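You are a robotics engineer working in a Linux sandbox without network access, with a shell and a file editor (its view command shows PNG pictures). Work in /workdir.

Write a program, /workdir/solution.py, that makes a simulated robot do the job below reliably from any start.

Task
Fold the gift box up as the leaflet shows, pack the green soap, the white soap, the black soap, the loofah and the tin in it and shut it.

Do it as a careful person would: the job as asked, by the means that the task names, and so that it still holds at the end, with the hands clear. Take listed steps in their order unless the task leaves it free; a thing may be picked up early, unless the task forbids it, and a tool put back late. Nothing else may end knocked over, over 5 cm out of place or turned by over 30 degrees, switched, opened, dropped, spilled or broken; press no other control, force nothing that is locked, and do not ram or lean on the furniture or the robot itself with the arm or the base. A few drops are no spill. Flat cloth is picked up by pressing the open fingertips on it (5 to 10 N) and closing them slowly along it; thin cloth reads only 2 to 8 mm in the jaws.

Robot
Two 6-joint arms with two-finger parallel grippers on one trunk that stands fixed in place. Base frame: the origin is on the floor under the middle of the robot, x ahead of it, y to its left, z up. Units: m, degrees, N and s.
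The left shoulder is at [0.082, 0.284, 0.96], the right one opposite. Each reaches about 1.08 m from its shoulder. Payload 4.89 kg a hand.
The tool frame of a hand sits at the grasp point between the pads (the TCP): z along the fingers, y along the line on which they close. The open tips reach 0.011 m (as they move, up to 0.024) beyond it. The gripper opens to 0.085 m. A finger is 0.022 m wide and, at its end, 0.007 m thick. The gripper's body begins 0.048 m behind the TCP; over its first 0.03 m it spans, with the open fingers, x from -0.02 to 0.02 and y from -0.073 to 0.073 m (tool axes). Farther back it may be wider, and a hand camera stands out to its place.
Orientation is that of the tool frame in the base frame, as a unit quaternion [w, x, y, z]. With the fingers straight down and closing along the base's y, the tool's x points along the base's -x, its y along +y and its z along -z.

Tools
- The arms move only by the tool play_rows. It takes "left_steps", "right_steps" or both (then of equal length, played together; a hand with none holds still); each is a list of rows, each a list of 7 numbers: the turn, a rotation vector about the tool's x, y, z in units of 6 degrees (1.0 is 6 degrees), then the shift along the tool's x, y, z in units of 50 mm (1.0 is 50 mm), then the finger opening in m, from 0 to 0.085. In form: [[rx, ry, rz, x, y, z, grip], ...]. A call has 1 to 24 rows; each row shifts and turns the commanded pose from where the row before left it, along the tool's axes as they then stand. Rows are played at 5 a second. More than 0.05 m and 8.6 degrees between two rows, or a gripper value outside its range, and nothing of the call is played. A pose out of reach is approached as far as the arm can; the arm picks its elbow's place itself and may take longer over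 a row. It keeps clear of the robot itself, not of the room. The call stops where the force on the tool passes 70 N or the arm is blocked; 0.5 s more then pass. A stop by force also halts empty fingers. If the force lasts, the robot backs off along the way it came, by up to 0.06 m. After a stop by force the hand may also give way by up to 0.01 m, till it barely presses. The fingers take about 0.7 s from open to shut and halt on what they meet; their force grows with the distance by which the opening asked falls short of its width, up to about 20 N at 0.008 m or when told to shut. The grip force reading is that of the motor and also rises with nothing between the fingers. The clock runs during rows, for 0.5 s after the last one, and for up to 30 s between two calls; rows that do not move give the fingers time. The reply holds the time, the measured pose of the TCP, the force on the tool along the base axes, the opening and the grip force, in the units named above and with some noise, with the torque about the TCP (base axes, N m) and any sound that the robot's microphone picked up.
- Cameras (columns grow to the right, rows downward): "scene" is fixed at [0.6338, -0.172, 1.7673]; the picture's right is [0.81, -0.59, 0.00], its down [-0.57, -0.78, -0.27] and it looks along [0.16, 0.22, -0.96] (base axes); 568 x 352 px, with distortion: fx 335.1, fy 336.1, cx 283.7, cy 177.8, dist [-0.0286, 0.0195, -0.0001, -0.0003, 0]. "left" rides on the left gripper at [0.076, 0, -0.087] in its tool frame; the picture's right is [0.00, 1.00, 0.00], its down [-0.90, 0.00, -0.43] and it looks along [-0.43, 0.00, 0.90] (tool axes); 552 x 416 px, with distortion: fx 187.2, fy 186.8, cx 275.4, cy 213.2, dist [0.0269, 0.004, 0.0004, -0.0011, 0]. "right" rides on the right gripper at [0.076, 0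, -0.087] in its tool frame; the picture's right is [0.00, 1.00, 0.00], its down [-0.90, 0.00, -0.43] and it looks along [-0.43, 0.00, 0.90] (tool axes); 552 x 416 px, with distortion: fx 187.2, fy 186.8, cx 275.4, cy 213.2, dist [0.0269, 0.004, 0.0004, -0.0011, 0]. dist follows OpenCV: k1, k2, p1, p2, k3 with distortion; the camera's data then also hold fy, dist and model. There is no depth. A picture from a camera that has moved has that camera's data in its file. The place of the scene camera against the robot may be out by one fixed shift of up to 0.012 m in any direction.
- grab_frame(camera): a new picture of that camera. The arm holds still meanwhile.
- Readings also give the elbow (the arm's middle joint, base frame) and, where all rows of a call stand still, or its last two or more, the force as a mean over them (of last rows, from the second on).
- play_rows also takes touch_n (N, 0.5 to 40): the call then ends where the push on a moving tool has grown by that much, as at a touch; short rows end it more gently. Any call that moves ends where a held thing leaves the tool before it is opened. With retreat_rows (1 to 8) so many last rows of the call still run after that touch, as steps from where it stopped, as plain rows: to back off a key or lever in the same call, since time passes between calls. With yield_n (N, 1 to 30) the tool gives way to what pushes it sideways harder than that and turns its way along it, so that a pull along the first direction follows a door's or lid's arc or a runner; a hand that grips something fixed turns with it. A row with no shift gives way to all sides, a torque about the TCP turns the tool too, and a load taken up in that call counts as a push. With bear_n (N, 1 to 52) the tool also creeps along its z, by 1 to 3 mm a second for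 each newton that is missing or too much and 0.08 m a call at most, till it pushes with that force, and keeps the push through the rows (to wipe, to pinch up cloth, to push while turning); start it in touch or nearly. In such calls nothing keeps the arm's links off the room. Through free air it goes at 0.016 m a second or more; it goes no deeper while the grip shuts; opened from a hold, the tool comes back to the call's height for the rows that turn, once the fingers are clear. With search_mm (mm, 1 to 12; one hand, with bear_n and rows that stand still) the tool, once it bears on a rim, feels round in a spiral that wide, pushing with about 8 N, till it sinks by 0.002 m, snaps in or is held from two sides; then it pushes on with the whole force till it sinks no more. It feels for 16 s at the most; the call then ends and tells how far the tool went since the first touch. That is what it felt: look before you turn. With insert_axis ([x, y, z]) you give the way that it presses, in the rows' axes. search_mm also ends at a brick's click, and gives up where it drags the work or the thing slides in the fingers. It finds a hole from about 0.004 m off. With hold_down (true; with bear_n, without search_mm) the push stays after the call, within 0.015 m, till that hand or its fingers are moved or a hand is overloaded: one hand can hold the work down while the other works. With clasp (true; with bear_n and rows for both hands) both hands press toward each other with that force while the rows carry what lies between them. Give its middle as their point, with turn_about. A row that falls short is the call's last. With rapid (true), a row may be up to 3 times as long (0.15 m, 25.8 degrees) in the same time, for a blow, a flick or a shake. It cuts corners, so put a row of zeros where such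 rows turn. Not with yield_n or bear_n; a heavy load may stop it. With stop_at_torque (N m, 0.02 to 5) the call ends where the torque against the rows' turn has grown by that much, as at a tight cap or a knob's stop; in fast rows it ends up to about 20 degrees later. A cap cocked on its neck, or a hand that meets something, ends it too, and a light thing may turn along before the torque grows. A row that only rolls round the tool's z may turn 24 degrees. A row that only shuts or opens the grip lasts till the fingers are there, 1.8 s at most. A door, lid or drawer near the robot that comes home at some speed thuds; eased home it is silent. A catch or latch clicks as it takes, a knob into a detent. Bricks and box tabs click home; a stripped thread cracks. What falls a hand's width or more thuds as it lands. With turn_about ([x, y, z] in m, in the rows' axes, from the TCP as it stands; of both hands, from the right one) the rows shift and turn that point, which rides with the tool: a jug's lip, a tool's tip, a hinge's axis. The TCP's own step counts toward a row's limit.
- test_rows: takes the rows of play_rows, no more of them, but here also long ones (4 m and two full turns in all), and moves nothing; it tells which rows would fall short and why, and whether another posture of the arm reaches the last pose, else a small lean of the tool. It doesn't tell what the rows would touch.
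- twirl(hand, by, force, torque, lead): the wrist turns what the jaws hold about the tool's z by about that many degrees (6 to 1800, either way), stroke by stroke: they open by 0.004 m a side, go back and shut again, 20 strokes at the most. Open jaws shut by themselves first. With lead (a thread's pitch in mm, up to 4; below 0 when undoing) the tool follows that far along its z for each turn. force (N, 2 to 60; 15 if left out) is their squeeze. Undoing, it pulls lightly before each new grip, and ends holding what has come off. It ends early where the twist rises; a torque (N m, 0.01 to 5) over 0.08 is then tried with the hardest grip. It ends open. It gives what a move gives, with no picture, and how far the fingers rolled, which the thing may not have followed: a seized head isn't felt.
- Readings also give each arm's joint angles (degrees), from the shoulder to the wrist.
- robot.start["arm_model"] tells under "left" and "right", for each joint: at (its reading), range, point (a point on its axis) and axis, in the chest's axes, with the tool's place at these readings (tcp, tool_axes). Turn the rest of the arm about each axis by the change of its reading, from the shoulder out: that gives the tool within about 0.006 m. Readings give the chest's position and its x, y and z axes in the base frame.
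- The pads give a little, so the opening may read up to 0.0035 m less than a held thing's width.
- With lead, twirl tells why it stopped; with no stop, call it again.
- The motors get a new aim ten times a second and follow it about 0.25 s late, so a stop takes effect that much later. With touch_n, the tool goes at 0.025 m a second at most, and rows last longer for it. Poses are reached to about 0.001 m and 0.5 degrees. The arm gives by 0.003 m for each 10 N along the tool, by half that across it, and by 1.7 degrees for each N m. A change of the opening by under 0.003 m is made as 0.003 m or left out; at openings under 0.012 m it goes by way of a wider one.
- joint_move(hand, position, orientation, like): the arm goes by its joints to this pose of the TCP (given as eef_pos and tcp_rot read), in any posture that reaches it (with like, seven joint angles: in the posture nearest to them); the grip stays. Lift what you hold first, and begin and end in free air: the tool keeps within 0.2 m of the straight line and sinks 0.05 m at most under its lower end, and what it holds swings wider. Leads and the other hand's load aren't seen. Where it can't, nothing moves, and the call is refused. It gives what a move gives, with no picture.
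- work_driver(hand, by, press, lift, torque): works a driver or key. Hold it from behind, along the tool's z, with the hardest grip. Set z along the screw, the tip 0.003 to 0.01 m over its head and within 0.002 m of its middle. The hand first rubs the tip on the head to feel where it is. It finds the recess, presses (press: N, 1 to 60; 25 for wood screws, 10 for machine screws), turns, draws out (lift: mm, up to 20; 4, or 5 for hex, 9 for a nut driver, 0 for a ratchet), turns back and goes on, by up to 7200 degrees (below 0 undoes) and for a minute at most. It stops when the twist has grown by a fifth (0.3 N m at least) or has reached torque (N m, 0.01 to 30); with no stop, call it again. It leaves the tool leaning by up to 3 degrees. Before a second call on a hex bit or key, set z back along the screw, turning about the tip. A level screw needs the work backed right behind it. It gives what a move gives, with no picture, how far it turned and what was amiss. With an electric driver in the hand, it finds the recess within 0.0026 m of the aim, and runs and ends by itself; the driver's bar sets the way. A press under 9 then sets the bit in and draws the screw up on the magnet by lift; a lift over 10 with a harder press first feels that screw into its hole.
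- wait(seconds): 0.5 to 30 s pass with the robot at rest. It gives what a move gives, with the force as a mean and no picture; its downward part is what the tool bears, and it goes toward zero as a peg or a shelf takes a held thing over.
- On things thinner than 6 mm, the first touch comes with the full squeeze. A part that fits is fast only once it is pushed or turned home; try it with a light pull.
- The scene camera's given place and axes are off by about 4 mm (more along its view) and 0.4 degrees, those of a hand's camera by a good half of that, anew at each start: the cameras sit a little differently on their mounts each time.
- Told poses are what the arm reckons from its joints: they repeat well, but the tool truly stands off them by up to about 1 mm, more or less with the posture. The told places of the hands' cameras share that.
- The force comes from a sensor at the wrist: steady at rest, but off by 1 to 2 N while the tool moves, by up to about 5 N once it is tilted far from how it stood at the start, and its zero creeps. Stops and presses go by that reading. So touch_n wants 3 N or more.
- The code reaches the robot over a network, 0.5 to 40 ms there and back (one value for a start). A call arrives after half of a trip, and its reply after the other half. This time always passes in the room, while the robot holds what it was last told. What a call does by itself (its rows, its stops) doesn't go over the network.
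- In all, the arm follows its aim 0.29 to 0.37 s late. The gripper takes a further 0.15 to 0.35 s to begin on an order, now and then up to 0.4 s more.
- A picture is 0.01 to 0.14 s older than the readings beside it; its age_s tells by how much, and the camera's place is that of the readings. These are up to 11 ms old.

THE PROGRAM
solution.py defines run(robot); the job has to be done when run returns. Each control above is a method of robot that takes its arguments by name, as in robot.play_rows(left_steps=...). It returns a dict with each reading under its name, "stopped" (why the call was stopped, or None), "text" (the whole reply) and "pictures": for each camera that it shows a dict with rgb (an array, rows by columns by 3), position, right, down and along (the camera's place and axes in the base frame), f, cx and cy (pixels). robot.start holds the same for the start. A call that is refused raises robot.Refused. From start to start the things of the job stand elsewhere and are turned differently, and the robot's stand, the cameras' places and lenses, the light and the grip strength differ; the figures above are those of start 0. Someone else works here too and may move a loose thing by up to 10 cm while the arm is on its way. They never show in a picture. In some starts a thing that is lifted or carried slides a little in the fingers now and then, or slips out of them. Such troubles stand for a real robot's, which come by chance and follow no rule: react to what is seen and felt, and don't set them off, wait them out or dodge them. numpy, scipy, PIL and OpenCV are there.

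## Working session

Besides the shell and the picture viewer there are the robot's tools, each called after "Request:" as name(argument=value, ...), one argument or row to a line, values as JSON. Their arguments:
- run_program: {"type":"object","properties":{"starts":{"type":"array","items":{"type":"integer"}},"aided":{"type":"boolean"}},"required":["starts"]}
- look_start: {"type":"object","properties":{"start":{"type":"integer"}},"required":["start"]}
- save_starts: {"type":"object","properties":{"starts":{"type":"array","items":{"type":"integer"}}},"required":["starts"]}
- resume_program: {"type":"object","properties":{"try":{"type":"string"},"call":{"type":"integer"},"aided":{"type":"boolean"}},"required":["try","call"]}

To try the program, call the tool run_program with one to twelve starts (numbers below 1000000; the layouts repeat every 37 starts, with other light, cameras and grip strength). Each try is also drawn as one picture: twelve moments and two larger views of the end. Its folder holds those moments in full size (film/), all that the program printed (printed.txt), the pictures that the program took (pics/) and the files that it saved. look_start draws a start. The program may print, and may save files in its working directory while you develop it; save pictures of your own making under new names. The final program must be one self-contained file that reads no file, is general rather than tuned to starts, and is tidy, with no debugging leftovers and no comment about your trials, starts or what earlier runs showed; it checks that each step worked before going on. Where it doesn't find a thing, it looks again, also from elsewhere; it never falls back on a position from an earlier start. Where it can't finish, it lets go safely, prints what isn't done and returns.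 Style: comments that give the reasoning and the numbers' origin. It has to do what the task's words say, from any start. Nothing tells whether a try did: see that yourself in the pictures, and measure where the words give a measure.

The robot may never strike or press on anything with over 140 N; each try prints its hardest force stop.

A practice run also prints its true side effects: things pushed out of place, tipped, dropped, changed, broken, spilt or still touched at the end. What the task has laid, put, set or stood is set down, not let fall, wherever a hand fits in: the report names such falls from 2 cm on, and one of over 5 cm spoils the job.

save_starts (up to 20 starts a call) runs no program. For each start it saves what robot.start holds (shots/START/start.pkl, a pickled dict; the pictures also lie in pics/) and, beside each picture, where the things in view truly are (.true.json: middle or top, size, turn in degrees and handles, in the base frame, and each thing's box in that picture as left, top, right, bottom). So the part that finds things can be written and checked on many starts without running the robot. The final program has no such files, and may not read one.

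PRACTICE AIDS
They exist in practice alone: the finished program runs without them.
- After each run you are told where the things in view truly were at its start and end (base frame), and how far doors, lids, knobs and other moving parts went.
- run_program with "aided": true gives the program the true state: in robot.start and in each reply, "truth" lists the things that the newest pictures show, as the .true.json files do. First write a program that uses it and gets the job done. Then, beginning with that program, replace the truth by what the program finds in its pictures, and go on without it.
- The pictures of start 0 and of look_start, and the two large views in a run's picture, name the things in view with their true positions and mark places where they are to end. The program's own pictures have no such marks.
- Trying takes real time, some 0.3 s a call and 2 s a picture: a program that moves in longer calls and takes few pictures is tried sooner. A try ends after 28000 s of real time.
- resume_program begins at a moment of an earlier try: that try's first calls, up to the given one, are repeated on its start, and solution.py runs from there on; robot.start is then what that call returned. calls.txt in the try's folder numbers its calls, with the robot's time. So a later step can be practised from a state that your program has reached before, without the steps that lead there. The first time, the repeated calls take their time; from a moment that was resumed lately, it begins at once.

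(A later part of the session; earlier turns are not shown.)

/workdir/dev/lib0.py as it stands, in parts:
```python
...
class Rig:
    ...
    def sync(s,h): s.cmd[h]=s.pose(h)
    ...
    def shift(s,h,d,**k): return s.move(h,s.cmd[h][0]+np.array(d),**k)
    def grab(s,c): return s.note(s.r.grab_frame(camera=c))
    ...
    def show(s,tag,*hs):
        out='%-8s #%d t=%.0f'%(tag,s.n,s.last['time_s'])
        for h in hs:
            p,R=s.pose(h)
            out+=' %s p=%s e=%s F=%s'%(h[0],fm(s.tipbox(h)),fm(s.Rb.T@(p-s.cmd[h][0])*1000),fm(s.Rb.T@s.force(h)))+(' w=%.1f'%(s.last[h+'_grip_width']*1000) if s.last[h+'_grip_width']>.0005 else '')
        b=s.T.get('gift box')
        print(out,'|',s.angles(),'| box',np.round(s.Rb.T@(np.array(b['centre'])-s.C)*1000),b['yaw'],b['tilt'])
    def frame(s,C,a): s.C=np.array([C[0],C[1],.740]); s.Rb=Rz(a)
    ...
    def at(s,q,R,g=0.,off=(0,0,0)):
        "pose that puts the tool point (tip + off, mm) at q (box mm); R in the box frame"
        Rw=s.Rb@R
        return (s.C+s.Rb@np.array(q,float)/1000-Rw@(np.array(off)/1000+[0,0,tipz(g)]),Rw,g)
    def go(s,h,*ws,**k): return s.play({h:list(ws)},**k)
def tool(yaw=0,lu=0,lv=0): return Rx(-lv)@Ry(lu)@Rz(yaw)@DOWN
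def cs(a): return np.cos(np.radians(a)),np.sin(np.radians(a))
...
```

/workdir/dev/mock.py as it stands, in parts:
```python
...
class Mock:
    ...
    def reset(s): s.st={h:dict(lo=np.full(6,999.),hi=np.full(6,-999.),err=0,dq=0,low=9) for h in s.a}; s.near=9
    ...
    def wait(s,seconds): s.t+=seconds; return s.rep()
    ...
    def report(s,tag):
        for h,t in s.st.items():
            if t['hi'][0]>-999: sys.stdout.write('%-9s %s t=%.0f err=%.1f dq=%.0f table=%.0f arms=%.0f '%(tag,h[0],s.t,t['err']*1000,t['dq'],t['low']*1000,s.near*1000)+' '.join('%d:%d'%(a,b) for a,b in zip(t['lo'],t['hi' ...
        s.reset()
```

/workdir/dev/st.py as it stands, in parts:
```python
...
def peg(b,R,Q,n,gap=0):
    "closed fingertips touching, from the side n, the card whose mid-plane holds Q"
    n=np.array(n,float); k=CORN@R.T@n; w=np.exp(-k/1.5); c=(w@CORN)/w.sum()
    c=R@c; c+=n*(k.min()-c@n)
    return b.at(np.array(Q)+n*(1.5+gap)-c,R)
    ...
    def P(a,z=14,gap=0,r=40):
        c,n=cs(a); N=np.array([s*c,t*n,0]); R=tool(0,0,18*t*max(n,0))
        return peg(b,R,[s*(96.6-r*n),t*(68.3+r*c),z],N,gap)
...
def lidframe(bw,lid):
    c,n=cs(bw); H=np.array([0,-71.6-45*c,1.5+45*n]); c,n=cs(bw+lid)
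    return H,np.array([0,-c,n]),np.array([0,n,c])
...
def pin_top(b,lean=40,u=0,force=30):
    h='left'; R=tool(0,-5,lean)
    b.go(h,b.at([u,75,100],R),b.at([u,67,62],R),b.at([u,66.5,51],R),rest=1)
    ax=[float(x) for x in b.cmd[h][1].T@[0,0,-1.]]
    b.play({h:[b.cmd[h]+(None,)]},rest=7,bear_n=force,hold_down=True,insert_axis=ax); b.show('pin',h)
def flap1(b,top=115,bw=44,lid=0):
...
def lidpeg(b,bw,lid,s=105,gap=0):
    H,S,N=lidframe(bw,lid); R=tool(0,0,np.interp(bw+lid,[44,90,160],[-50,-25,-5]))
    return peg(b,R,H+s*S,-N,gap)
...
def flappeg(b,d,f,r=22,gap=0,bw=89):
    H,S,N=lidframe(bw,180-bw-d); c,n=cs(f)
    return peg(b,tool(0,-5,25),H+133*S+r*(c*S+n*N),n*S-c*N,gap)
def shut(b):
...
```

```bash
cd /workdir; cat dev/e2.py dev/m1.py dev/mock.py dev/kin.py B L M; ls runs | tail -5; ls runs/039_start0 runs/039_start0/film; cat cam.py rect.py
```

```text
def run(robot):
    b=Rig(robot); look(b)
    wing(b,-1); look(b); b.show('w1')
    b.go('right',b.at([0,-250,260],tool(0,0,-35),.085))
    wing(b,1); look(b); b.show('w2')
    unpin(b,'left'); pin_top(b,55)
    flap1(b); look(b); b.show('f1')
from mock import *
exec(open('/workdir/dev/lib0.py').read()+open('/workdir/dev/st.py').read())
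Rig.show=lambda *a:None; look=lambda b:None
for edge in(.62,.665):
    m=Mock(edge); b=Rig(m); b.frame((edge+.067,-.06),0)
    b.go('right',b.at([0,-250,260],tool(0,0,-35),.06))
    pin(b,'left',(0,5),tool(0,-10,12)); m.reset()
    wing(b,1); m.report('w2'); wing(b,-1); m.report('w1')
    unpin(b,'left'); pin_top(b,55); m.report('pin')
    flap1(b); m.report('f1'); shut(b); m.report('shut')
"kinematic stand-in: reports reach, joint margins and how near the arms come to each other and to the table"
import sys; sys.path.insert(0,'/workdir/dev')
from kin import *
def segd(a,b,c,d):
    t=np.linspace(0,1,9)[:,None]; A=a+t*(b-a); B=c+t*(d-c); return np.linalg.norm(A[:,None]-B[None],axis=2).min()
class Mock:
    def __init__(s,edge=.6273,S=S0):
        s.a={h:Arm(h,S) for h in('left','right')}; s.c={h:list(s.a[h].fk(s.a[h].q)[:2]) for h in s.a}; s.g={h:.085 for h in s.a}; s.t=0; s.edge=edge; s.reset(); s.start=s.rep()
    def reset(s): s.st={h:dict(lo=np.full(6,999.),hi=np.full(6,-999.),err=0,dq=0,low=9) for h in s.a}; s.near=9
    def caps(s,h):
        p,R,P,A=s.a[h].fk(s.a[h].q); z=R[:,2]
        sg=-1 if (P[4]-P[3])@A[3]<0 else 1
        return [(P[2]-sg*.0*A[3],P[3],.045),(P[3],P[4],.048),(P[4]-np.sign((P[5]-P[4])@A[4])*A[4]*.055,P[5],.045),(P[5]-z*.055,p-z*.07,.042),(p-z*.07-R[:,1]*.045,p-z*.07+R[:,1]*.045,.02),(p-z*.07,p+z*.01,.015),(p+R@[.076,0,-.087],p+R@[.076,0,-.11],.025)]
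    def rep(s):
        o=dict(stopped=None,text='',time_s=s.t)
        for h in s.a:
            p,R=s.c[h]; x,y,z,w=Rot.from_matrix(R).as_quat()
            o.update({h+'_eef_pos':list(p),h+'_tcp_rot':[w,x,y,z],h+'_contact_force':[0,0,0],h+'_grip_width':s.g[h],h+'_grasp_force':0})
        return o
    def play_rows(s,left_steps=None,right_steps=None,**k):
        rows={h:r for h,r in(('left',left_steps),('right',right_steps)) if r}
        for i in range(len(next(iter(rows.values())))):
            for h,rr in rows.items():
                r=rr[i]; p,R=s.c[h]; s.c[h]=[p+R@np.array(r[3:6])*.05,R@Rot.from_rotvec(np.radians(np.array(r[:3])*6)).as_matrix()]; s.g[h]=r[6]
                q0=s.a[h].q.copy(); e=s.a[h].ik(*s.c[h]); t=s.st[h]; q=s.a[h].q
                t['lo']=np.minimum(t['lo'],q); t['hi']=np.maximum(t['hi'],q); t['err']=max(t['err'],e); t['dq']=max(t['dq'],np.abs(q-q0).max())
                for a,b,r in s.caps(h)[:5]+s.caps(h)[6:]:
                    for x in(a,b):
                        t['low']=min(t['low'],np.hypot(max(s.edge-x[0],0),max(x[2]-.74,0))-r)
            s.near=min(s.near,min(segd(a,b,c,d)-r-r2 for a,b,r in s.caps('left') for c,d,r2 in s.caps('right'))); s.t+=.2
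        s.t+=.5; return s.rep()
    def wait(s,seconds): s.t+=seconds; return s.rep()
    def grab_frame(s,camera): return s.rep()
    def report(s,tag):
        for h,t in s.st.items():
            if t['hi'][0]>-999: sys.stdout.write('%-9s %s t=%.0f err=%.1f dq=%.0f table=%.0f arms=%.0f '%(tag,h[0],s.t,t['err']*1000,t['dq'],t['low']*1000,s.near*1000)+' '.join('%d:%d'%(a,b) for a,b in zip(t['lo'],t['hi']))+'\n')
        s.reset()
import numpy as np,pickle
from scipy.spatial.transform import Rotation as Rot
S0=pickle.load(open('/workdir/shots/0/start.pkl','rb'))
IDX=[0,1,3,4,5,6]
class Arm:
    def __init__(s,h,S=S0):
        m=S['arm_model'][h]; s.at=np.array(m['at'])[IDX]; s.rng=np.array(m['range'])[IDX]
        s.P=np.array(m['point'])[IDX]+S['chest position']; s.A=np.array(m['axis'])[IDX]; s.A/=np.linalg.norm(s.A,axis=1)[:,None]
        s.tcp=np.array(m['tcp'])+S['chest position']; s.R0=Rot.from_matrix(np.array(m['tool_axes']).T).as_matrix(); s.q=s.at.copy()
    def fk(s,q):
        R=np.eye(3);t=np.zeros(3);P=[];A=[]
        for i in range(6):
            P.append(R@s.P[i]+t);A.append(R@s.A[i])
            Ri=Rot.from_rotvec(s.A[i]*np.radians(q[i]-s.at[i])).as_matrix()
            t=t+R@(s.P[i]-Ri@s.P[i]);R=R@Ri
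        return R@s.tcp+t,R@s.R0,np.array(P),np.array(A)
    def ik(s,p,R,n=30):
        q=s.q.copy()
        for k in range(n):
            pp,RR,P,A=s.fk(q); e=np.r_[p-pp,.3*Rot.from_matrix(R@RR.T).as_rotvec()]
            if np.linalg.norm(e)<1e-5:break
            J=np.r_[np.cross(A,pp-P).T,.3*A.T]
            d=np.degrees(J.T@np.linalg.solve(J@J.T+1e-5*np.eye(6),e)); d*=min(1,10/np.abs(d).max())
            q=np.clip(q+d,s.rng[:,0],s.rng[:,1])
        s.q=q; return np.linalg.norm(e)
#!/bin/bash
cat /workdir/dev/lib0.py /workdir/dev/st.py /workdir/dev/e2.py > /workdir/solution.py
#!/bin/bash
d=$(ls -d /workdir/runs/* | tail -1); echo $d; if [ "$1" = q ]; then sed 's/FW=\(89\|90\) IW=9. //; s/LBE=8. //; s/LS=90 //; s/RBE=88 //; s/RFE=90 //; s/RS=90 //; s/ WT=8[67]//; s/LFE=90 //' $d/log.txt; else cat $d/log.txt; fi; tail -5 $d/printed.txt
#!/usr/bin/env python3
"M [run-back] [W] names... : montage of pictures of the last run into pics/a.png"
import sys,glob
from PIL import Image
a=sys.argv[1:]
d=sorted(glob.glob('/workdir/runs/*'))[-1]
if a and a[0].startswith('r='): d=glob.glob('/workdir/runs/%03d_*'%int(a.pop(0)[2:]))[0]
sc=1.
if a and a[0].startswith('s='): sc=float(a.pop(0)[2:])
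fs=[]
for n in a:
    if n.startswith('-'): fs+=sorted(glob.glob(d+'/pics/*.png'))[int(n):]
    else: fs+=sorted(glob.glob(d+'/'+(n if '/' in n else 'pics/'+n)+'*.png'))
ims=[Image.open(f).convert('RGB') for f in fs]
ims=[i.resize((int(i.width*sc),int(i.height*sc)),Image.BICUBIC) for i in ims]
w=max(i.width for i in ims);h=max(i.height for i in ims);W=min(len(ims),max(1,1750//w))
m=Image.new('RGB',(w*W,h*((len(ims)+W-1)//W)))
for i,im in enumerate(ims): m.paste(im,(w*(i%W),h*(i//W)))
m.save('/workdir/pics/a.png'); print([f.split('/')[-1] for f in fs])
037_start3
037_start4
037_start5
038_start0
039_start0
runs/039_start0:
calls.txt
film
film.png
log.txt
pics
printed.txt
solution.py

runs/039_start0/film:
00_210s.png
01_222s.png
02_234s.png
03_247s.png
04_260s.png
05_265s.png
06_279s.png
07_296s.png
08_296s.png
09_314s.png
10_325s.png
11_325s.png
import numpy as np, cv2, json, pickle
def ray(c,uv):
    K=np.array([[c['f'],0,c['cx']],[0,c.get('fy',c['f']),c['cy']],[0,0,1.]])
    p=cv2.undistortPoints(np.array(uv,float).reshape(-1,1,2),K,np.array(c['dist'],float)).reshape(-1,2)
    R=np.array([c['right'],c['down'],c['along']]).T
    return (R@np.c_[p,np.ones(len(p))].T).T
def onz(c,uv,z):
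    d=ray(c,uv); o=np.array(c['position']); return o+d*((z-o[2])/d[:,2])[:,None]
def proj(c,P):
    R=np.array([c['right'],c['down'],c['along']])
    q=(np.array(P,float).reshape(-1,3)-c['position'])@R.T
    x,y=q[:,0]/q[:,2],q[:,1]/q[:,2]; k1,k2,p1,p2,k3=c['dist']; r=x*x+y*y; g=1+k1*r+k2*r*r+k3*r**3
    return np.c_[c['f']*(x*g+2*p1*x*y+p2*(r+2*x*x))+c['cx'], c['fy']*(y*g+p1*(r+2*y*y)+2*p2*x*y)+c['cy']]
from cam import *
import sys
from PIL import Image
def load(p):
    c=json.load(open(p+'.json')); c['rgb']=np.array(Image.open(p+'.png').convert('RGB')); return c
def rectify(c,O,e1,e2,w,h,res):
    u,v=np.meshgrid(np.arange(0,w,res),np.arange(0,h,res))
    P=O+u[...,None]*e1+v[...,None]*e2
    q=proj(c,P).reshape(*u.shape,2).astype(np.float32)
    return cv2.remap(c['rgb'],q[...,0],q[...,1],cv2.INTER_CUBIC)
```

View /workdir/start0/pics/000_scene.png

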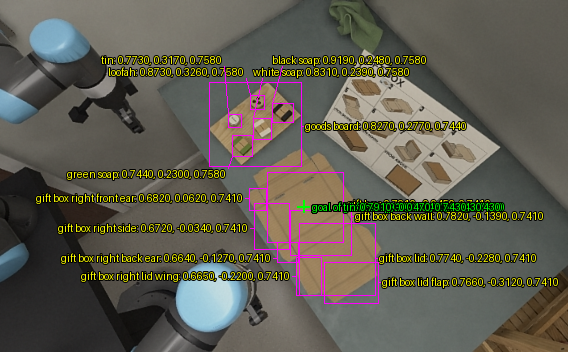

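```bash
cd /workdir; ./L q | tail -8; ./M r=39 film/11 -3; cat > dev/m2.py <<'E'
from mock import *
exec(open('/workdir/dev/lib0.py').read()+open('/workdir/dev/st.py').read())
look=lambda b:None
for edge in(.6273,):
    m=Mock(edge); b=Rig(m); b.frame((edge+.067,-.06),0)
    Rig.show=lambda *a:None
    b.go('right',b.at([0,-250,260],tool(0,0,-35),.06))
    pin_top(b,55); flap1(b); m.reset()
    Rig.show=lambda s,tag,*a:m.report(tag)
    shut(b)
E
cd dev; python3 m2.py
```

```text
at       #54 t=304 r p=(0.3,-214.8,138.4) e=(0.3,0.7,-2.1) F=(0.1,0.4,0.4) w=84.7 | LLW=87 LF=-7 RLW=86 | box [-1. -0.  2.] 179.0 0
grip     #57 t=307 r p=(0.5,-208.7,132.5) e=(0.5,0.3,-1.7) F=(0.5,0.7,1.2) w=3.0 | LLW=87 | box [-1. -0.  2.] 179.0 0
twist    #59 t=314 r p=(1.5,-187.1,130.4) e=(1.5,0.5,0.6) F=(-4.5,-5.6,6.7) w=3.0 | LLW=87 LID=3 LF=114 RLW=86 | box [-1. -0.  1.] 179.0 0
dwell    #62 t=319 r p=(1.7,-187.0,130.4) e=(1.7,0.6,0.6) F=(-3.3,-5.3,5.6) w=3.0 | LLW=87 LID=3 LF=114 RLW=86 | box [-1. -0.  1.] 179.0 0
rel      #65 t=325 r p=(0.1,-174.7,182.3) e=(0.2,1.3,-1.4) F=(-1.3,0.2,0.7) w=24.7 | LLW=87 LF=66 | box [-1.  1.  2.] 179.0 0
rel      #66 t=325 r p=(0.1,-174.7,182.3) e=(0.2,1.3,-1.4) F=(-1.3,0.2,0.7) w=24.7 | LLW=87 LF=66 | box [-1.  1.  2.] 179.0 0
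frame [ 0.6964 -0.0601] -1.21 n 4 res 0.0004
f1       #69 t=325 | LLW=87 LF=66 RLW=86 | box [-0.  0.  2.] 179.0 0
['11_325s.png', '263_scene.png', '264_right.png', '265_left.png']
bw        r t=30 err=0.0 dq=8 table=97 arms=169 -21:9 25:35 84:99 102:122 42:103 -31:9
l15       r t=31 err=0.0 dq=2 table=193 arms=139 3:6 29:30 89:91 122:122 65:69 3:7
l30       r t=33 err=0.0 dq=2 table=186 arms=113 8:10 31:32 86:88 122:122 70:73 8:11
l36       r t=33 err=0.0 dq=2 table=181 arms=102 10:12 32:33 85:86 122:122 73:75 11:12
l42       r t=34 err=0.0 dq=2 table=176 arms=91 12:13 33:34 84:85 122:122 75:77 12:13
l52       r t=35 err=0.0 dq=2 table=164 arms=72 14:15 35:36 82:83 121:122 78:79 14:15
l62       r t=36 err=0.0 dq=2 table=150 arms=50 16:17 37:38 80:81 121:121 81:82 16:17
free      l t=40 err=0.0 dq=8 table=60 arms=0 2:13 35:46 89:101 136:161 35:67 11:17
took      l t=41 err=0.0 dq=1 table=134 arms=-21 14:14 36:38 88:89 137:139 67:67 17:18
back      r t=43 err=0.0 dq=6 table=80 arms=0 2:16 30:37 81:100 120:144 65:82 4:16
f80       l t=44 err=0.0 dq=1 table=128 arms=109 14:14 39:39 89:89 140:140 67:67 18:18
f95       l t=45 err=0.0 dq=1 table=118 arms=103 14:15 39:40 89:89 141:141 67:67 18:18
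f107      l t=46 err=0.0 dq=1 table=110 arms=98 15:15 40:40 89:89 142:142 67:67 18:18
f107      l t=47 err=0.0 dq=1 table=100 arms=97 15:15 41:41 89:90 143:143 67:67 18:18
f103      l t=48 err=0.0 dq=0 table=93 arms=98 15:15 42:42 90:90 144:144 67:67 18:18
off       l t=49 err=0.0 dq=6 table=94 arms=109 14:17 37:41 86:91 133:144 67:77 17:19
z62       l t=51 err=0.0 dq=6 table=112 arms=57 21:21 40:42 80:81 129:133 82:82 22:22
z52       l t=51 err=0.0 dq=1 table=102 arms=56 21:21 43:43 81:82 133:134 82:82 22:22
z48       l t=52 err=0.0 dq=0 table=98 arms=55 21:21 44:44 82:82 134:134 82:82 22:22
z45       l t=53 err=0.0 dq=0 table=95 arms=55 21:21 44:44 82:82 134:134 82:82 22:22
end       l t=62 err=0.0 dq=4 table=133 arms=13 21:21 38:41 79:81 126:130 82:82 22:22
end       r t=62 err=0.0 dq=7 table=84 arms=13 5:15 33:39 86:98 122:143 72:100 7:15
```

View /workdir/pics/a.png

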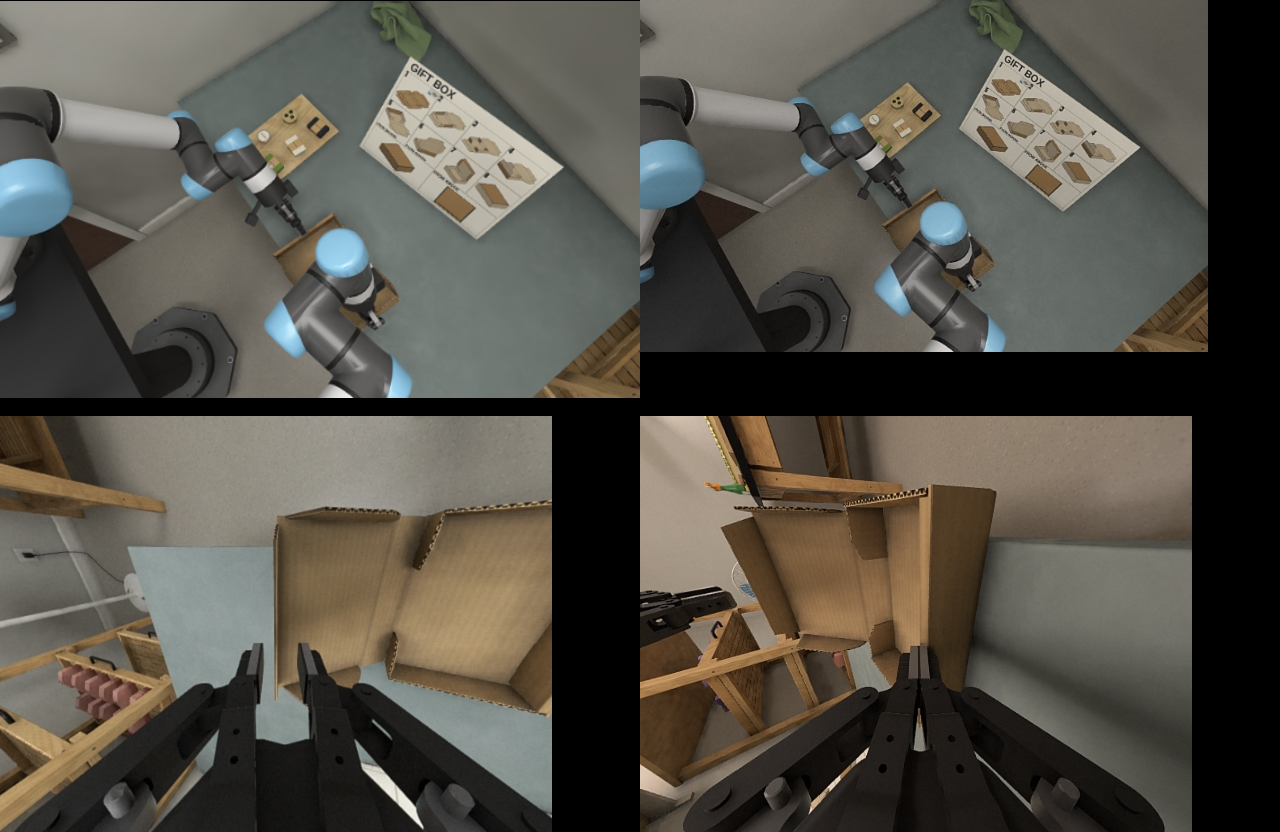

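```bash
cd /workdir; python3 - <<'E'
s=open('dev/st.py').read()
s=s.replace("[44,90,160],[-50,-25,-5]","[44,90,160],[-52,-40,-30]").replace("peg(b,tool(0,-5,25),H+133","peg(b,tool(0,-5,30),H+133")
open('dev/st.py','w').write(s)
E
cat > dev/e2.py <<'E'
def run(robot):
    b=Rig(robot); look(b)
    shut(b)
E
./B; cd dev; python3 m2.py | awk '{print $1,$2,$4,$6,$7}' | tr '\n' ';'
```

```text
bw r err=0.0 table=93 arms=169;l15 r err=0.0 table=172 arms=140;l30 r err=0.0 table=167 arms=114;l36 r err=0.0 table=163 arms=103;l42 r err=0.0 table=158 arms=92;l52 r err=0.0 table=148 arms=73;l62 r err=0.0 table=136 arms=54;free l err=0.0 table=60 arms=41;took l err=0.0 table=130 arms=26;back r err=0.0 table=80 arms=47;f80 l err=0.0 table=124 arms=117;f95 l err=0.0 table=113 arms=111;f107 l err=0.0 table=105 arms=107;f107 l err=0.0 table=96 arms=106;f103 l err=0.0 table=88 arms=107;off l err=0.0 table=90 arms=110;z62 l err=0.0 table=112 arms=57;z52 l err=0.0 table=102 arms=56;z48 l err=0.0 table=98 arms=55;z45 l err=0.0 table=95 arms=55;end l err=0.0 table=133 arms=13;end r err=0.0 table=84 arms=13;
```

Request:
resume_program(
  try="039_start0",
  call=219,
  aided=true,
)

```text
start 0: the program ran to its end; ended at 389 s after 68 calls; force stops 0; side effects: none; picture: runs/040_start0/film.png
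truly, at the start (base frame, m): gift box middle [0.791, -0.045, 0.741], turned 175.0 degrees; green soap middle [0.744, 0.23, 0.758], turned -80.0 degrees; gift box inside top [0.791, -0.047, 0.743], turned 175.0 degrees; white soap middle [0.831, 0.239, 0.758], turned -91.0 degrees; black soap middle [0.919, 0.248, 0.758], turned -79.0 degrees; loofah middle [0.873, 0.326, 0.758], turned -84.0 degrees; tin middle [0.773, 0.317, 0.758], turned -84.0 degrees; gift box right back ear middle [0.664, -0.127, 0.741], turned to 0.0 degrees (shut 90.0, open 0.0); gift box right lid wing middle [0.665, -0.22, 0.741], turned to 0.0 degrees (shut 90.0, open 0.0); gift box right side middle [0.672, -0.034, 0.741], turned to 0.0 degrees (shut 90.0, open 0.0); goods board middle [0.827, 0.277, 0.744], turned -84.0 degrees; gift box back wall middle [0.782, -0.139, 0.741], turned to -0.0 degrees (shut 90.0, open 0.0); gift box right front ear middle [0.682, 0.062, 0.741], turned to -0.0 degrees (shut 90.0, open 0.0); gift box lid middle [0.774, -0.228, 0.741], turned to 0.0 degrees (shut 90.0, open 0.0); gift box lid flap middle [0.766, -0.312, 0.741], turned to 0.0 degrees (shut 90.0, open 0.0)
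truly, at the end (base frame, m): gift box middle [0.699, 0.02, 0.741], turned 179.0 degrees; green soap middle [0.744, 0.23, 0.758], turned -80.0 degrees; gift box inside top [0.699, 0.018, 0.743], turned 179.0 degrees; white soap middle [0.831, 0.239, 0.758], turned -91.0 degrees; black soap middle [0.919, 0.248, 0.758], turned -79.0 degrees; loofah middle [0.873, 0.326, 0.758], turned -84.0 degrees; tin middle [0.773, 0.317, 0.758], turned -84.0 degrees; gift box lid flap middle [0.697, -0.065, 0.916], turned to 66.0 degrees (shut 90.0, open 0.0); gift box lid middle [0.697, -0.081, 0.842], turned to 40.6 degrees (shut 90.0, open 0.0); gift box right lid wing middle [0.604, -0.063, 0.845], turned to 86.5 degrees (shut 90.0, open 0.0); gift box left lid wing middle [0.79, -0.066, 0.845], turned to 86.9 degrees (shut 90.0, open 0.0); gift box wall top middle [0.7, 0.088, 0.787], turned to 86.3 degrees (shut 90.0, open 0.0); gift box back wall middle [0.697, -0.066, 0.759], turned to 49.2 degrees (shut 90.0, open 0.0); gift box right back ear middle [0.627, -0.048, 0.764], turned to 87.7 degrees (shut 90.0, open 0.0); gift box left back ear middle [0.768, -0.05, 0.764], turned to 88.9 degrees (shut 90.0, open 0.0); gift box inner wall middle [0.7, 0.085, 0.765], turned to 92.7 degrees (shut 90.0, open 0.0)
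truly, parts that move: gift box right back ear turns from 90 (shut) to 0 (open) degrees: 0 at the start, 0 to 90 on the way, 87.7 at the end; gift box right lid wing turns from 90 (shut) to 0 (open) degrees: 0 at the start, 0 to 147.1 on the way, 86.5 at the end; gift box right side turns from 90 (shut) to 0 (open) degrees: 0 at the start, 0 to 90.3 on the way, 90.2 at the end; gift box back wall turns from 90 (shut) to 0 (open) degrees: -0 at the start, -0 to 90.6 on the way, 49.2 at the end; gift box right front ear turns from 90 (shut) to 0 (open) degrees: -0 at the start, -0 to 89.6 on the way, 89.6 at the end; gift box lid turns from 90 (shut) to 0 (open) degrees: 0 at the start, -1.9 to 76.9 on the way, 40.6 at the end; gift box lid flap turns from 90 (shut) to 0 (open) degrees: 0 at the start, -19.3 to 114 on the way, 66 at the end; gift box inner wall turns from 90 (shut) to 0 (open) degrees: 92.8 at the start, 92.7 to 92.8 on the way, 92.7 at the end
```

```bash
cd /workdir; ./L q
```

```text
/workdir/runs/040_start0
frame [ 0.6964 -0.0601] -1.21 n 4 res 0.0004
bw       #7 t=331 r p=(0.3,-85.5,148.5) e=(0.3,-0.8,-0.2) F=(0.6,-0.8,0.8) | LLW=87 LID=5 LF=66 RLW=86 | box [-0.  0.  2.] 179.0 0
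l15      #9 t=332 r p=(1.2,-51.9,147.4) e=(1.1,-0.4,0.8) F=(0.5,-1.3,0.9) | LLW=87 LID=12 LF=66 RLW=86 | box [1. 0. 2.] 179.0 1
l30      #11 t=334 r p=(1.3,-25.8,137.9) e=(1.2,-0.2,0.5) F=(1.0,-1.7,1.5) | BW=91 LLW=87 LID=27 LF=66 RLW=86 | box [1. 0. 2.] 179.0 1
l36      #13 t=335 r p=(0.8,-17.0,132.6) e=(0.7,-1.0,0.6) F=(1.3,-1.7,0.8) | BW=91 LLW=87 LID=33 LF=66 RLW=86 | box [1. 0. 2.] 179.0 1
l42      #15 t=336 r p=(1.1,-7.3,126.4) e=(1.1,-0.4,0.7) F=(-0.2,-1.4,1.6) | BW=91 LLW=87 LID=39 LF=66 RLW=86 | box [1. 0. 2.] 179.0 1
l52      #17 t=337 r p=(0.7,6.2,113.9) e=(0.8,-1.1,0.5) F=(0.3,-1.6,1.3) | BW=91 LLW=87 LID=49 LF=66 RLW=88 | box [1. 0. 2.] 179.0 0
l62      #19 t=338 r p=(1.0,18.7,99.6) e=(1.0,-0.4,0.5) F=(0.4,-1.1,1.6) | BW=91 LLW=88 LID=59 LF=66 RLW=88 | box [1. 0. 2.] 179.0 0
free     #23 t=342 l p=(5.6,80.7,119.8) e=(-0.5,1.3,0.5) F=(-2.0,1.0,2.1) r p=(1.7,18.3,99.2) e=(1.7,-0.8,0.1) F=(0.2,-0.1,1.5) | BW=90 LLW=88 LID=58 LF=66 RLW=88 | box [0. 6. 1.] 179.0 0
took     #25 t=344 l p=(5.9,68.9,91.8) e=(-0.2,1.7,0.5) F=(-0.7,1.1,4.4) | BW=90 LLW=88 LID=63 LF=71 RLW=88 | box [1. 2. 1.] 179.0 0
back     #27 t=347 r p=(4.4,-77.4,36.1) e=(1.5,-0.3,-0.5) F=(-0.8,-1.8,-0.1) | BW=90 LLW=88 LID=61 LF=77 RLW=88 | box [2. 2. 1.] 179.0 0
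f80      #30 t=348 l p=(5.5,67.9,84.9) e=(-0.2,2.1,0.1) F=(-1.2,3.0,4.7) r p=(4.3,-77.4,36.1) e=(1.4,-0.3,-0.5) F=(-1.1,-1.5,-0.3) | BW=90 LLW=88 LID=63 LF=84 RLW=88 | box [2. 2. 1.] 179.0 0
f95      #33 t=348 l p=(5.0,65.2,75.6) e=(0.2,2.3,1.4) F=(-1.1,3.7,4.5) r p=(4.3,-77.8,36.0) e=(1.4,-0.7,-0.5) F=(-1.1,-2.8,0.1) | BW=90 LLW=88 LID=66 LF=96 RLW=88 | box [1. 2. 1.] 180.0 0
f107     #36 t=350 l p=(3.8,62.3,67.4) e=(0.3,2.6,1.2) F=(-1.0,7.4,5.6) r p=(4.4,-78.7,36.4) e=(1.5,-1.5,-0.1) F=(-0.8,-5.5,-0.5) | BW=90 LLW=88 LID=70 LF=111 RBE=90 RLW=88 | box [1. 1. 1.] -180.0 0
f107     #39 t=351 l p=(3.5,63.9,58.2) e=(0.3,3.1,1.1) F=(-1.2,7.6,5.7) r p=(4.4,-78.8,36.4) e=(1.5,-1.6,-0.1) F=(-1.1,-6.2,-0.4) | BW=90 LLW=88 LID=74 LF=112 RBE=90 RLW=88 | box [1. 1. 1.] -180.0 0
f103     #42 t=352 l p=(3.3,65.4,50.4) e=(0.1,2.5,1.2) F=(0.2,5.6,7.1) r p=(4.4,-78.8,36.4) e=(1.5,-1.6,-0.1) F=(-1.0,-6.1,-0.3) | BW=90 LLW=88 LID=77 LF=111 RBE=90 RLW=88 | box [-0.  1.  1.] -180.0 0
off      #45 t=353 l p=(-0.6,80.9,100.0) e=(-0.6,0.9,-0.0) F=(-0.7,1.2,1.1) r p=(4.3,-77.3,36.4) e=(1.4,-0.2,-0.2) F=(-0.1,-0.2,0.7) | BW=56 LLW=87 LID=41 RLW=87 | box [ 1. 28.  1.] 179.0 0
z62      #49 t=356 l p=(-0.6,47.7,63.3) e=(-0.7,0.7,1.3) F=(-0.2,1.4,1.1) r p=(4.5,-77.2,36.3) e=(1.6,-0.1,-0.3) F=(0.0,-0.7,0.4) | BW=55 LLW=87 LID=41 | box [ 1. 30.  1.] 179.0 0
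z52      #52 t=357 l p=(-0.2,47.5,52.5) e=(-0.3,0.5,0.5) F=(-0.6,0.7,1.9) r p=(4.6,-77.1,36.2) e=(1.7,-0.1,-0.4) F=(0.2,-0.6,0.3) | BW=55 LID=42 | box [ 1. 30.  1.] 179.0 0
z48      #55 t=358 l p=(-0.1,47.4,48.4) e=(-0.2,0.4,0.4) F=(-0.0,1.0,1.6) r p=(4.6,-77.1,36.2) e=(1.7,-0.1,-0.4) F=(0.3,-0.6,0.2) | BW=55 LID=42 | box [ 1. 31.  1.] 179.0 0
z45      #58 t=359 l p=(-0.1,47.4,45.4) e=(-0.2,0.4,0.4) F=(0.2,1.9,1.1) r p=(4.6,-77.2,36.2) e=(1.7,-0.1,-0.4) F=(-0.1,-0.6,0.2) | BW=55 LID=42 | box [ 1. 31.  1.] 179.0 0
frame [0.6986 0.0198] -1.0 n 2 res 0.0004
end      #64 t=369 | BW=49 IW=93 LLW=87 LID=41 LF=66 RLW=86 | box [0. 0. 1.] 179.0 0
frame [0.6986 0.0198] -1.0 n 2 res 0.0004
end      #68 t=389 | BW=49 IW=93 LLW=87 LID=41 LF=66 RLW=86 | box [0. 0. 1.] 179.0 0
```

```bash
cd /workdir; ls runs/040_start0/pics | tr '\n' ' '; ./M s=0.78 24 25 26 27 | head -2
```

```text
267_left.json 267_left.png 268_scene.json 268_scene.png 269_right.json 269_right.png 270_left.json 270_left.png 274_left.json 274_left.png 276_left.json 276_left.png 278_left.json 278_left.png 280_left.json 280_left.png 282_left.json 282_left.png 284_left.json 284_left.png 286_left.json 286_left.png 291_left.json 291_left.png 293_left.json 293_left.png 295_right.json 295_right.png 297_left.json 297_left.png 298_right.json 298_right.png 300_left.json 300_left.png 301_right.json 301_right.png 303_left.json 303_left.png 304_right.json 304_right.png 306_left.json 306_left.png 307_right.json 307_right.png 309_left.json 309_left.png 310_right.json 310_right.png 312_left.json 312_left.png 313_right.json 313_right.png 316_left.json 316_left.png 317_right.json 317_right.png 319_left.json 319_left.png 320_right.json 320_right.png 322_left.json 322_left.png 323_right.json 323_right.png 325_left.json 325_left.png 326_right.json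 326_right.png 331_scene.json 331_scene.png 332_right.json 332_right.png 333_left.json 333_left.png 336_scene.json 336_scene.png 337_right.json 337_right.png 338_left.json 338_left.png ['267_left.png', '268_scene.png', '269_right.png', '270_left.png', '274_left.png', '276_left.png', '278_left.png']
```

```bash
cd /workdir; ./M 286 293 303 306 309 312
```

```text
['286_left.png', '293_left.png', '303_left.png', '306_left.png', '309_left.png', '312_left.png']
```

View /workdir/pics/a.png

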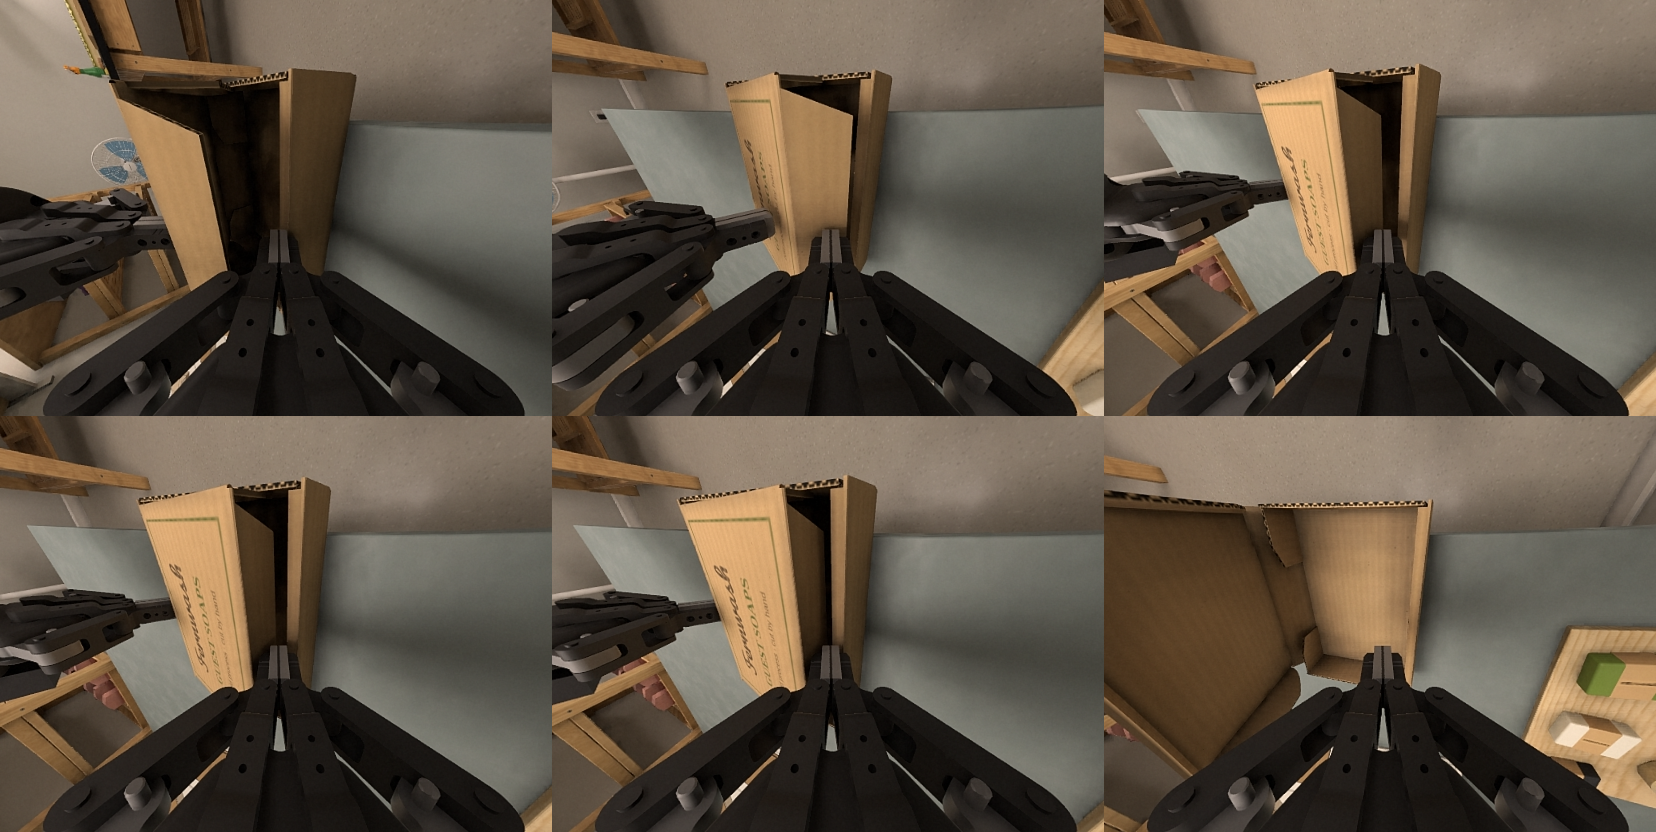

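```bash
cd /workdir; cat >> dev/st.py <<'E'
def shut(b,g=.028):
    h='right'; P=lambda *a,**k:lidpeg(b,*a,**k)
    b.go(h,P(44,0,190,25),rest=3); b.go(h,P(44,0,105,15))
    b.go(h,*[P(a,1) for a in (44,55,65,75,86)],*[P(88,l) for l in (15,30)]); b.show('bw',h)
    b.go(h,*[P(89,l,95) for l in (36,42,52,62)],step=.015); b.show('l62',h)
    h='left'; b.sync(h); b.shift(h,[0,.006,.012],rest=2); b.shift(h,[0,.03,0],rest=1); b.sync(h)
    def F(d,f,lam,r=21,gap=0):
        H,S,N=lidframe(89,91-d); c,n=cs(f)
        return b.at(H+133*S+r*(c*S+n*N)+(1.5+gap)*(n*S-c*N),tool(0,-5,lam),g,(0,g*500,0))
    def T(d,lam,s=112,gap=0):
        H,S,N=lidframe(89,91-d)
        return b.at(H+s*S-(1.5+gap)*N,tool(0,-5,lam),g,(0,-g*500,0))
    b.go(h,b.at([0,115,100],tool(0,-5,40),g),F(29,66,35,gap=25)); b.grab(h); b.show('free',h,'right')
    b.go(h,F(29,66,35,gap=3),F(26,68,35),step=.01); b.grab(h); b.show('took',h)
    h='right'; R=tool(0,-5,-25); K=lambda z,gap:peg(b,R,[0,-71.6,z],[0,-1,0],gap)
    b.go(h,P(89,62,85,20),K(110,5),K(60,12),K(38,12),K(38,0),rest=1); b.grab(h); b.show('back',h)
    h='left'
    for d,f,lam in ((24,80,38),(21,95,42),(18,107,45),(14,107,45),(11,105,45)):
        b.go(h,F(d,f,lam),step=.008); b.grab(h); b.show('f%d'%f,h,'right')
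    for d,lam in ((10.5,40),(9.5,30),(7,18),(4,6),(1,0),(0,-2),(-1,-2),(-2,-2)):
        b.go(h,T(d,lam),step=.008); b.grab(h); b.grab('right'); b.show('d%.0f'%d,h,'right')
    b.wait(8); b.show('dwell',h); b.go(h,T(0,0,gap=5),step=.004);  b.grab(h); b.show('off',h,'right')
    b.go('right',K(38,15)); b.grab(h); b.show('off',h,'right'); b.go(h,T(0,0,gap=50),step=.01); look(b); b.show('end'); b.wait(30); look(b); b.show('end')
E
./B; cd dev; python3 m2.py | awk '{print $1,$2,$4,$6,$7}' | tr '\n' ';'
```

```text
bw r err=0.0 table=93 arms=116;l62 r err=0.0 table=131 arms=59;free l err=0.0 table=60 arms=47;took l err=0.0 table=131 arms=28;back r err=0.0 table=80 arms=46;f80 l err=0.0 table=119 arms=106;f95 l err=0.0 table=103 arms=106;f107 l err=0.0 table=91 arms=107;f107 l err=0.0 table=82 arms=110;f105 l err=0.0 table=75 arms=113;d10 l err=0.0 table=82 arms=111;d10 l err=0.0 table=90 arms=96;d7 l err=0.0 table=102 arms=76;d4 l err=0.0 table=105 arms=55;d1 l err=0.0 table=101 arms=45;d0 l err=0.0 table=100 arms=41;d-1 l err=0.0 table=98 arms=41;d-2 l err=0.0 table=96 arms=42;off l err=0.0 table=99 arms=43;off r err=0.0 table=80 arms=60;end l err=0.0 table=114 arms=61;
```

Request:
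resume_program(
  try="039_start0",
  call=219,
  aided=true,
)

```text
start 0: the program ran to its end; ended at 400 s after 62 calls; force stops 0; side effects: none; picture: runs/041_start0/film.png
truly, at the start (base frame, m): gift box middle [0.791, -0.045, 0.741], turned 175.0 degrees; green soap middle [0.744, 0.23, 0.758], turned -80.0 degrees; gift box inside top [0.791, -0.047, 0.743], turned 175.0 degrees; white soap middle [0.831, 0.239, 0.758], turned -91.0 degrees; black soap middle [0.919, 0.248, 0.758], turned -79.0 degrees; loofah middle [0.873, 0.326, 0.758], turned -84.0 degrees; tin middle [0.773, 0.317, 0.758], turned -84.0 degrees; gift box right back ear middle [0.664, -0.127, 0.741], turned to 0.0 degrees (shut 90.0, open 0.0); gift box right lid wing middle [0.665, -0.22, 0.741], turned to 0.0 degrees (shut 90.0, open 0.0); gift box right side middle [0.672, -0.034, 0.741], turned to 0.0 degrees (shut 90.0, open 0.0); goods board middle [0.827, 0.277, 0.744], turned -84.0 degrees; gift box back wall middle [0.782, -0.139, 0.741], turned to -0.0 degrees (shut 90.0, open 0.0); gift box right front ear middle [0.682, 0.062, 0.741], turned to -0.0 degrees (shut 90.0, open 0.0); gift box lid middle [0.774, -0.228, 0.741], turned to 0.0 degrees (shut 90.0, open 0.0); gift box lid flap middle [0.766, -0.312, 0.741], turned to 0.0 degrees (shut 90.0, open 0.0)
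truly, at the end (base frame, m): gift box middle [0.697, -0.054, 0.742], turned 179.0 degrees; green soap middle [0.744, 0.23, 0.758], turned -80.0 degrees; gift box inside top [0.697, -0.056, 0.743], turned 179.0 degrees; white soap middle [0.831, 0.239, 0.758], turned -91.0 degrees; black soap middle [0.919, 0.248, 0.758], turned -79.0 degrees; loofah middle [0.873, 0.326, 0.758], turned -84.0 degrees; tin middle [0.773, 0.317, 0.758], turned -84.0 degrees; gift box back wall middle [0.697, -0.127, 0.764], turned to 87.2 degrees (shut 90.0, open 0.0); gift box wall top middle [0.698, 0.015, 0.787], turned to 86.3 degrees (shut 90.0, open 0.0); gift box right back ear middle [0.626, -0.122, 0.764], turned to 89.4 degrees (shut 90.0, open 0.0); gift box lid middle [0.697, -0.061, 0.785], turned to 93.9 degrees (shut 90.0, open 0.0); gift box lid flap middle [0.698, 0.006, 0.766], turned to 85.7 degrees (shut 90.0, open 0.0); gift box inner wall middle [0.698, 0.011, 0.765], turned to 92.7 degrees (shut 90.0, open 0.0); gift box front wall middle [0.698, 0.018, 0.764], turned to 89.4 degrees (shut 90.0, open 0.0); gift box right front ear middle [0.63, 0.015, 0.764], turned to 89.6 degrees (shut 90.0, open 0.0); gift box right lid wing middle [0.605, -0.058, 0.768], turned to 87.7 degrees (shut 90.0, open 0.0)
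truly, parts that move: gift box right back ear turns from 90 (shut) to 0 (open) degrees: 0 at the start, 0 to 90 on the way, 89.4 at the end; gift box right lid wing turns from 90 (shut) to 0 (open) degrees: 0 at the start, 0 to 88 on the way, 87.7 at the end; gift box right side turns from 90 (shut) to 0 (open) degrees: 0 at the start, 0 to 90.3 on the way, 90.2 at the end; gift box back wall turns from 90 (shut) to 0 (open) degrees: -0 at the start, -0 to 90.6 on the way, 87.2 at the end; gift box right front ear turns from 90 (shut) to 0 (open) degrees: -0 at the start, -0 to 89.6 on the way, 89.6 at the end; gift box lid turns from 90 (shut) to 0 (open) degrees: 0 at the start, 0 to 93.9 on the way, 93.9 at the end; gift box lid flap turns from 90 (shut) to 0 (open) degrees: 0 at the start, 0 to 108.9 on the way, 85.7 at the end; gift box wall top turns from 90 (shut) to 0 (open) degrees: 86.3 at the start, 86.3 to 86.3 on the way, 86.3 at the end
```

```bash
cd /workdir; ./L q | sed 's/ e=([^)]*)//g'
```

```text
/workdir/runs/041_start0
frame [ 0.6964 -0.0601] -1.21 n 4 res 0.0004
bw       #6 t=332 r p=(0.6,-28.4,138.5) F=(0.6,-1.5,2.1) | BW=91 LLW=87 LID=26 LF=66 RLW=86 | box [-0.  0.  3.] 179.0 1
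l62      #7 t=334 r p=(0.7,9.5,94.4) F=(-0.2,-1.6,1.4) | BW=91 LLW=88 LID=60 LF=66 RLW=88 | box [1. 0. 2.] 179.0 0
free     #11 t=338 l p=(-0.0,64.8,128.1) F=(-1.5,0.6,3.7) w=28.1 r p=(1.1,9.4,94.3) F=(-0.3,-0.0,2.1) | BW=90 LBE=90 LLW=88 LID=58 LF=66 RLW=88 | box [0. 6. 1.] 179.0 0
took     #13 t=340 l p=(-0.5,51.8,100.9) F=(-1.8,0.9,4.3) w=28.1 | BW=90 LLW=88 LID=62 LF=74 RLW=88 | box [1. 1. 1.] 179.0 0
back     #15 t=342 r p=(4.3,-77.2,35.9) F=(-0.2,-1.6,-1.0) | BW=90 LLW=88 LID=60 LF=81 RLW=88 | box [1. 3. 2.] 179.0 0
f80      #17 t=343 l p=(-0.2,51.1,93.2) F=(-2.3,2.3,5.3) w=28.1 r p=(4.4,-77.5,36.0) F=(-0.2,-1.8,-0.7) | BW=90 LLW=88 LID=63 LF=90 RLW=88 | box [1. 2. 2.] 179.0 0
f95      #19 t=344 l p=(-0.3,49.0,84.7) F=(-2.3,3.1,5.2) w=28.5 r p=(4.4,-77.7,36.0) F=(-0.3,-2.9,-0.7) | BW=90 LLW=88 LID=66 LF=101 RLW=88 | box [1. 2. 2.] 179.0 0
f107     #21 t=345 l p=(0.4,46.8,77.4) F=(-2.4,4.2,5.6) w=28.5 r p=(4.5,-77.6,35.8) F=(-0.1,-3.3,-0.8) | BW=90 LLW=88 LID=70 LF=109 RLW=88 | box [1. 2. 2.] 179.0 0
f107     #23 t=346 l p=(-0.1,48.2,68.2) F=(-3.0,4.1,6.1) w=28.5 r p=(4.5,-77.6,36.0) F=(-0.3,-3.1,-0.5) | BW=90 LLW=88 LID=73 LF=109 RLW=88 | box [1. 2. 2.] 179.0 0
f105     #25 t=347 l p=(-0.4,49.1,62.3) F=(-2.4,3.1,8.0) w=29.6 r p=(4.4,-77.6,36.0) F=(-0.6,-3.2,-0.5) | BW=90 LLW=88 LID=76 LF=107 RLW=88 | box [1. 2. 2.] 179.0 0
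d10      #28 t=348 l p=(-0.2,48.7,60.7) F=(-2.1,5.1,4.7) w=29.6 r p=(4.5,-77.7,35.7) F=(-0.1,-3.4,-1.1) | BW=90 LLW=88 LID=77 LF=106 RBE=90 RLW=88 | box [1. 2. 2.] 179.0 0
d10      #31 t=349 l p=(-0.4,50.5,61.0) F=(-1.2,4.0,3.7) w=29.6 r p=(4.4,-77.4,35.8) F=(-0.7,-2.9,-0.6) | BW=90 LLW=88 LID=78 LF=98 RBE=90 RLW=88 | box [1. 2. 2.] 179.0 0
   !! stopped in row 2 (left hand): the held thing left the tool; the commanded pose is now the measured one
d7       #34 t=350 l p=(-0.5,52.0,58.2) F=(-1.2,2.7,3.6) w=28.5 r p=(4.9,-76.8,36.2) F=(0.0,-1.4,0.6) | BW=90 LLW=88 LID=82 LF=95 RBE=90 RLW=88 | box [1. 4. 1.] 180.0 0
d4       #37 t=351 l p=(-0.0,52.9,55.5) F=(0.3,1.7,1.0) w=28.1 r p=(4.8,-76.8,35.8) F=(-0.1,-0.6,0.3) | BW=88 LLW=88 LID=87 LF=92 RBE=90 RLW=88 | box [1. 5. 1.] 180.0 0
d1       #40 t=353 l p=(-0.2,53.1,49.8) F=(0.3,2.0,1.4) w=28.1 r p=(4.8,-76.8,36.0) F=(0.3,-0.2,0.7) | BW=87 LID=92 LF=87 RBE=89 RLW=88 | box [0. 6. 1.] 179.0 0
d0       #43 t=354 l p=(-0.2,53.6,48.2) F=(0.4,1.4,2.2) w=28.1 r p=(4.8,-76.8,36.0) F=(0.1,-0.1,0.8) | BW=87 LID=93 LF=86 RBE=89 RLW=88 | box [0. 6. 1.] 179.0 0
d-1      #46 t=355 l p=(-0.2,53.5,47.7) F=(-0.4,1.4,4.2) w=28.1 r p=(4.8,-76.8,36.0) F=(-0.1,-0.1,0.5) | BW=87 LID=93 LF=86 RBE=89 RLW=88 | box [0. 6. 1.] 179.0 0
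d-2      #49 t=355 l p=(0.1,53.4,46.9) F=(-0.7,1.7,7.0) w=28.1 r p=(4.7,-76.8,36.1) F=(0.3,-0.3,0.6) | BW=87 LID=94 LF=86 RBE=89 RLW=88 | box [0. 6. 1.] 179.0 0
dwell    #50 t=364 l p=(0.1,53.4,46.8) F=(-0.4,1.8,7.1) w=28.1 | BW=87 LID=94 LF=86 RBE=89 RLW=88 | box [0. 6. 1.] 179.0 0
off      #52 t=366 l p=(-0.4,53.0,53.0) F=(-0.4,1.3,0.0) w=28.1 r p=(4.9,-76.8,35.9) F=(0.1,-0.1,0.6) | BW=87 LID=94 LF=86 RBE=89 RLW=88 | box [0. 6. 2.] 179.0 0
off      #54 t=368 l p=(-0.4,53.2,52.9) F=(-0.7,0.9,0.2) w=28.1 r p=(3.8,-91.0,37.2) F=(0.1,-0.5,0.0) | BW=87 LID=94 LF=86 RBE=89 RLW=88 | box [0. 6. 2.] 179.0 0
frame [ 0.6973 -0.0537] -0.4 n 3 res 0.0003
end      #58 t=370 | BW=87 LID=94 LF=86 RBE=89 RLW=88 | box [-0. -0.  2.] 179.0 0
frame [ 0.6973 -0.0537] -0.4 n 3 res 0.0003
end      #62 t=400 | BW=87 LID=94 LF=86 RBE=89 RLW=88 | box [-0. -0.  2.] 179.0 0
```

```bash
cd /workdir; ./M film/11 -2
```

```text
['11_400s.png', '332_right.png', '333_left.png']
```

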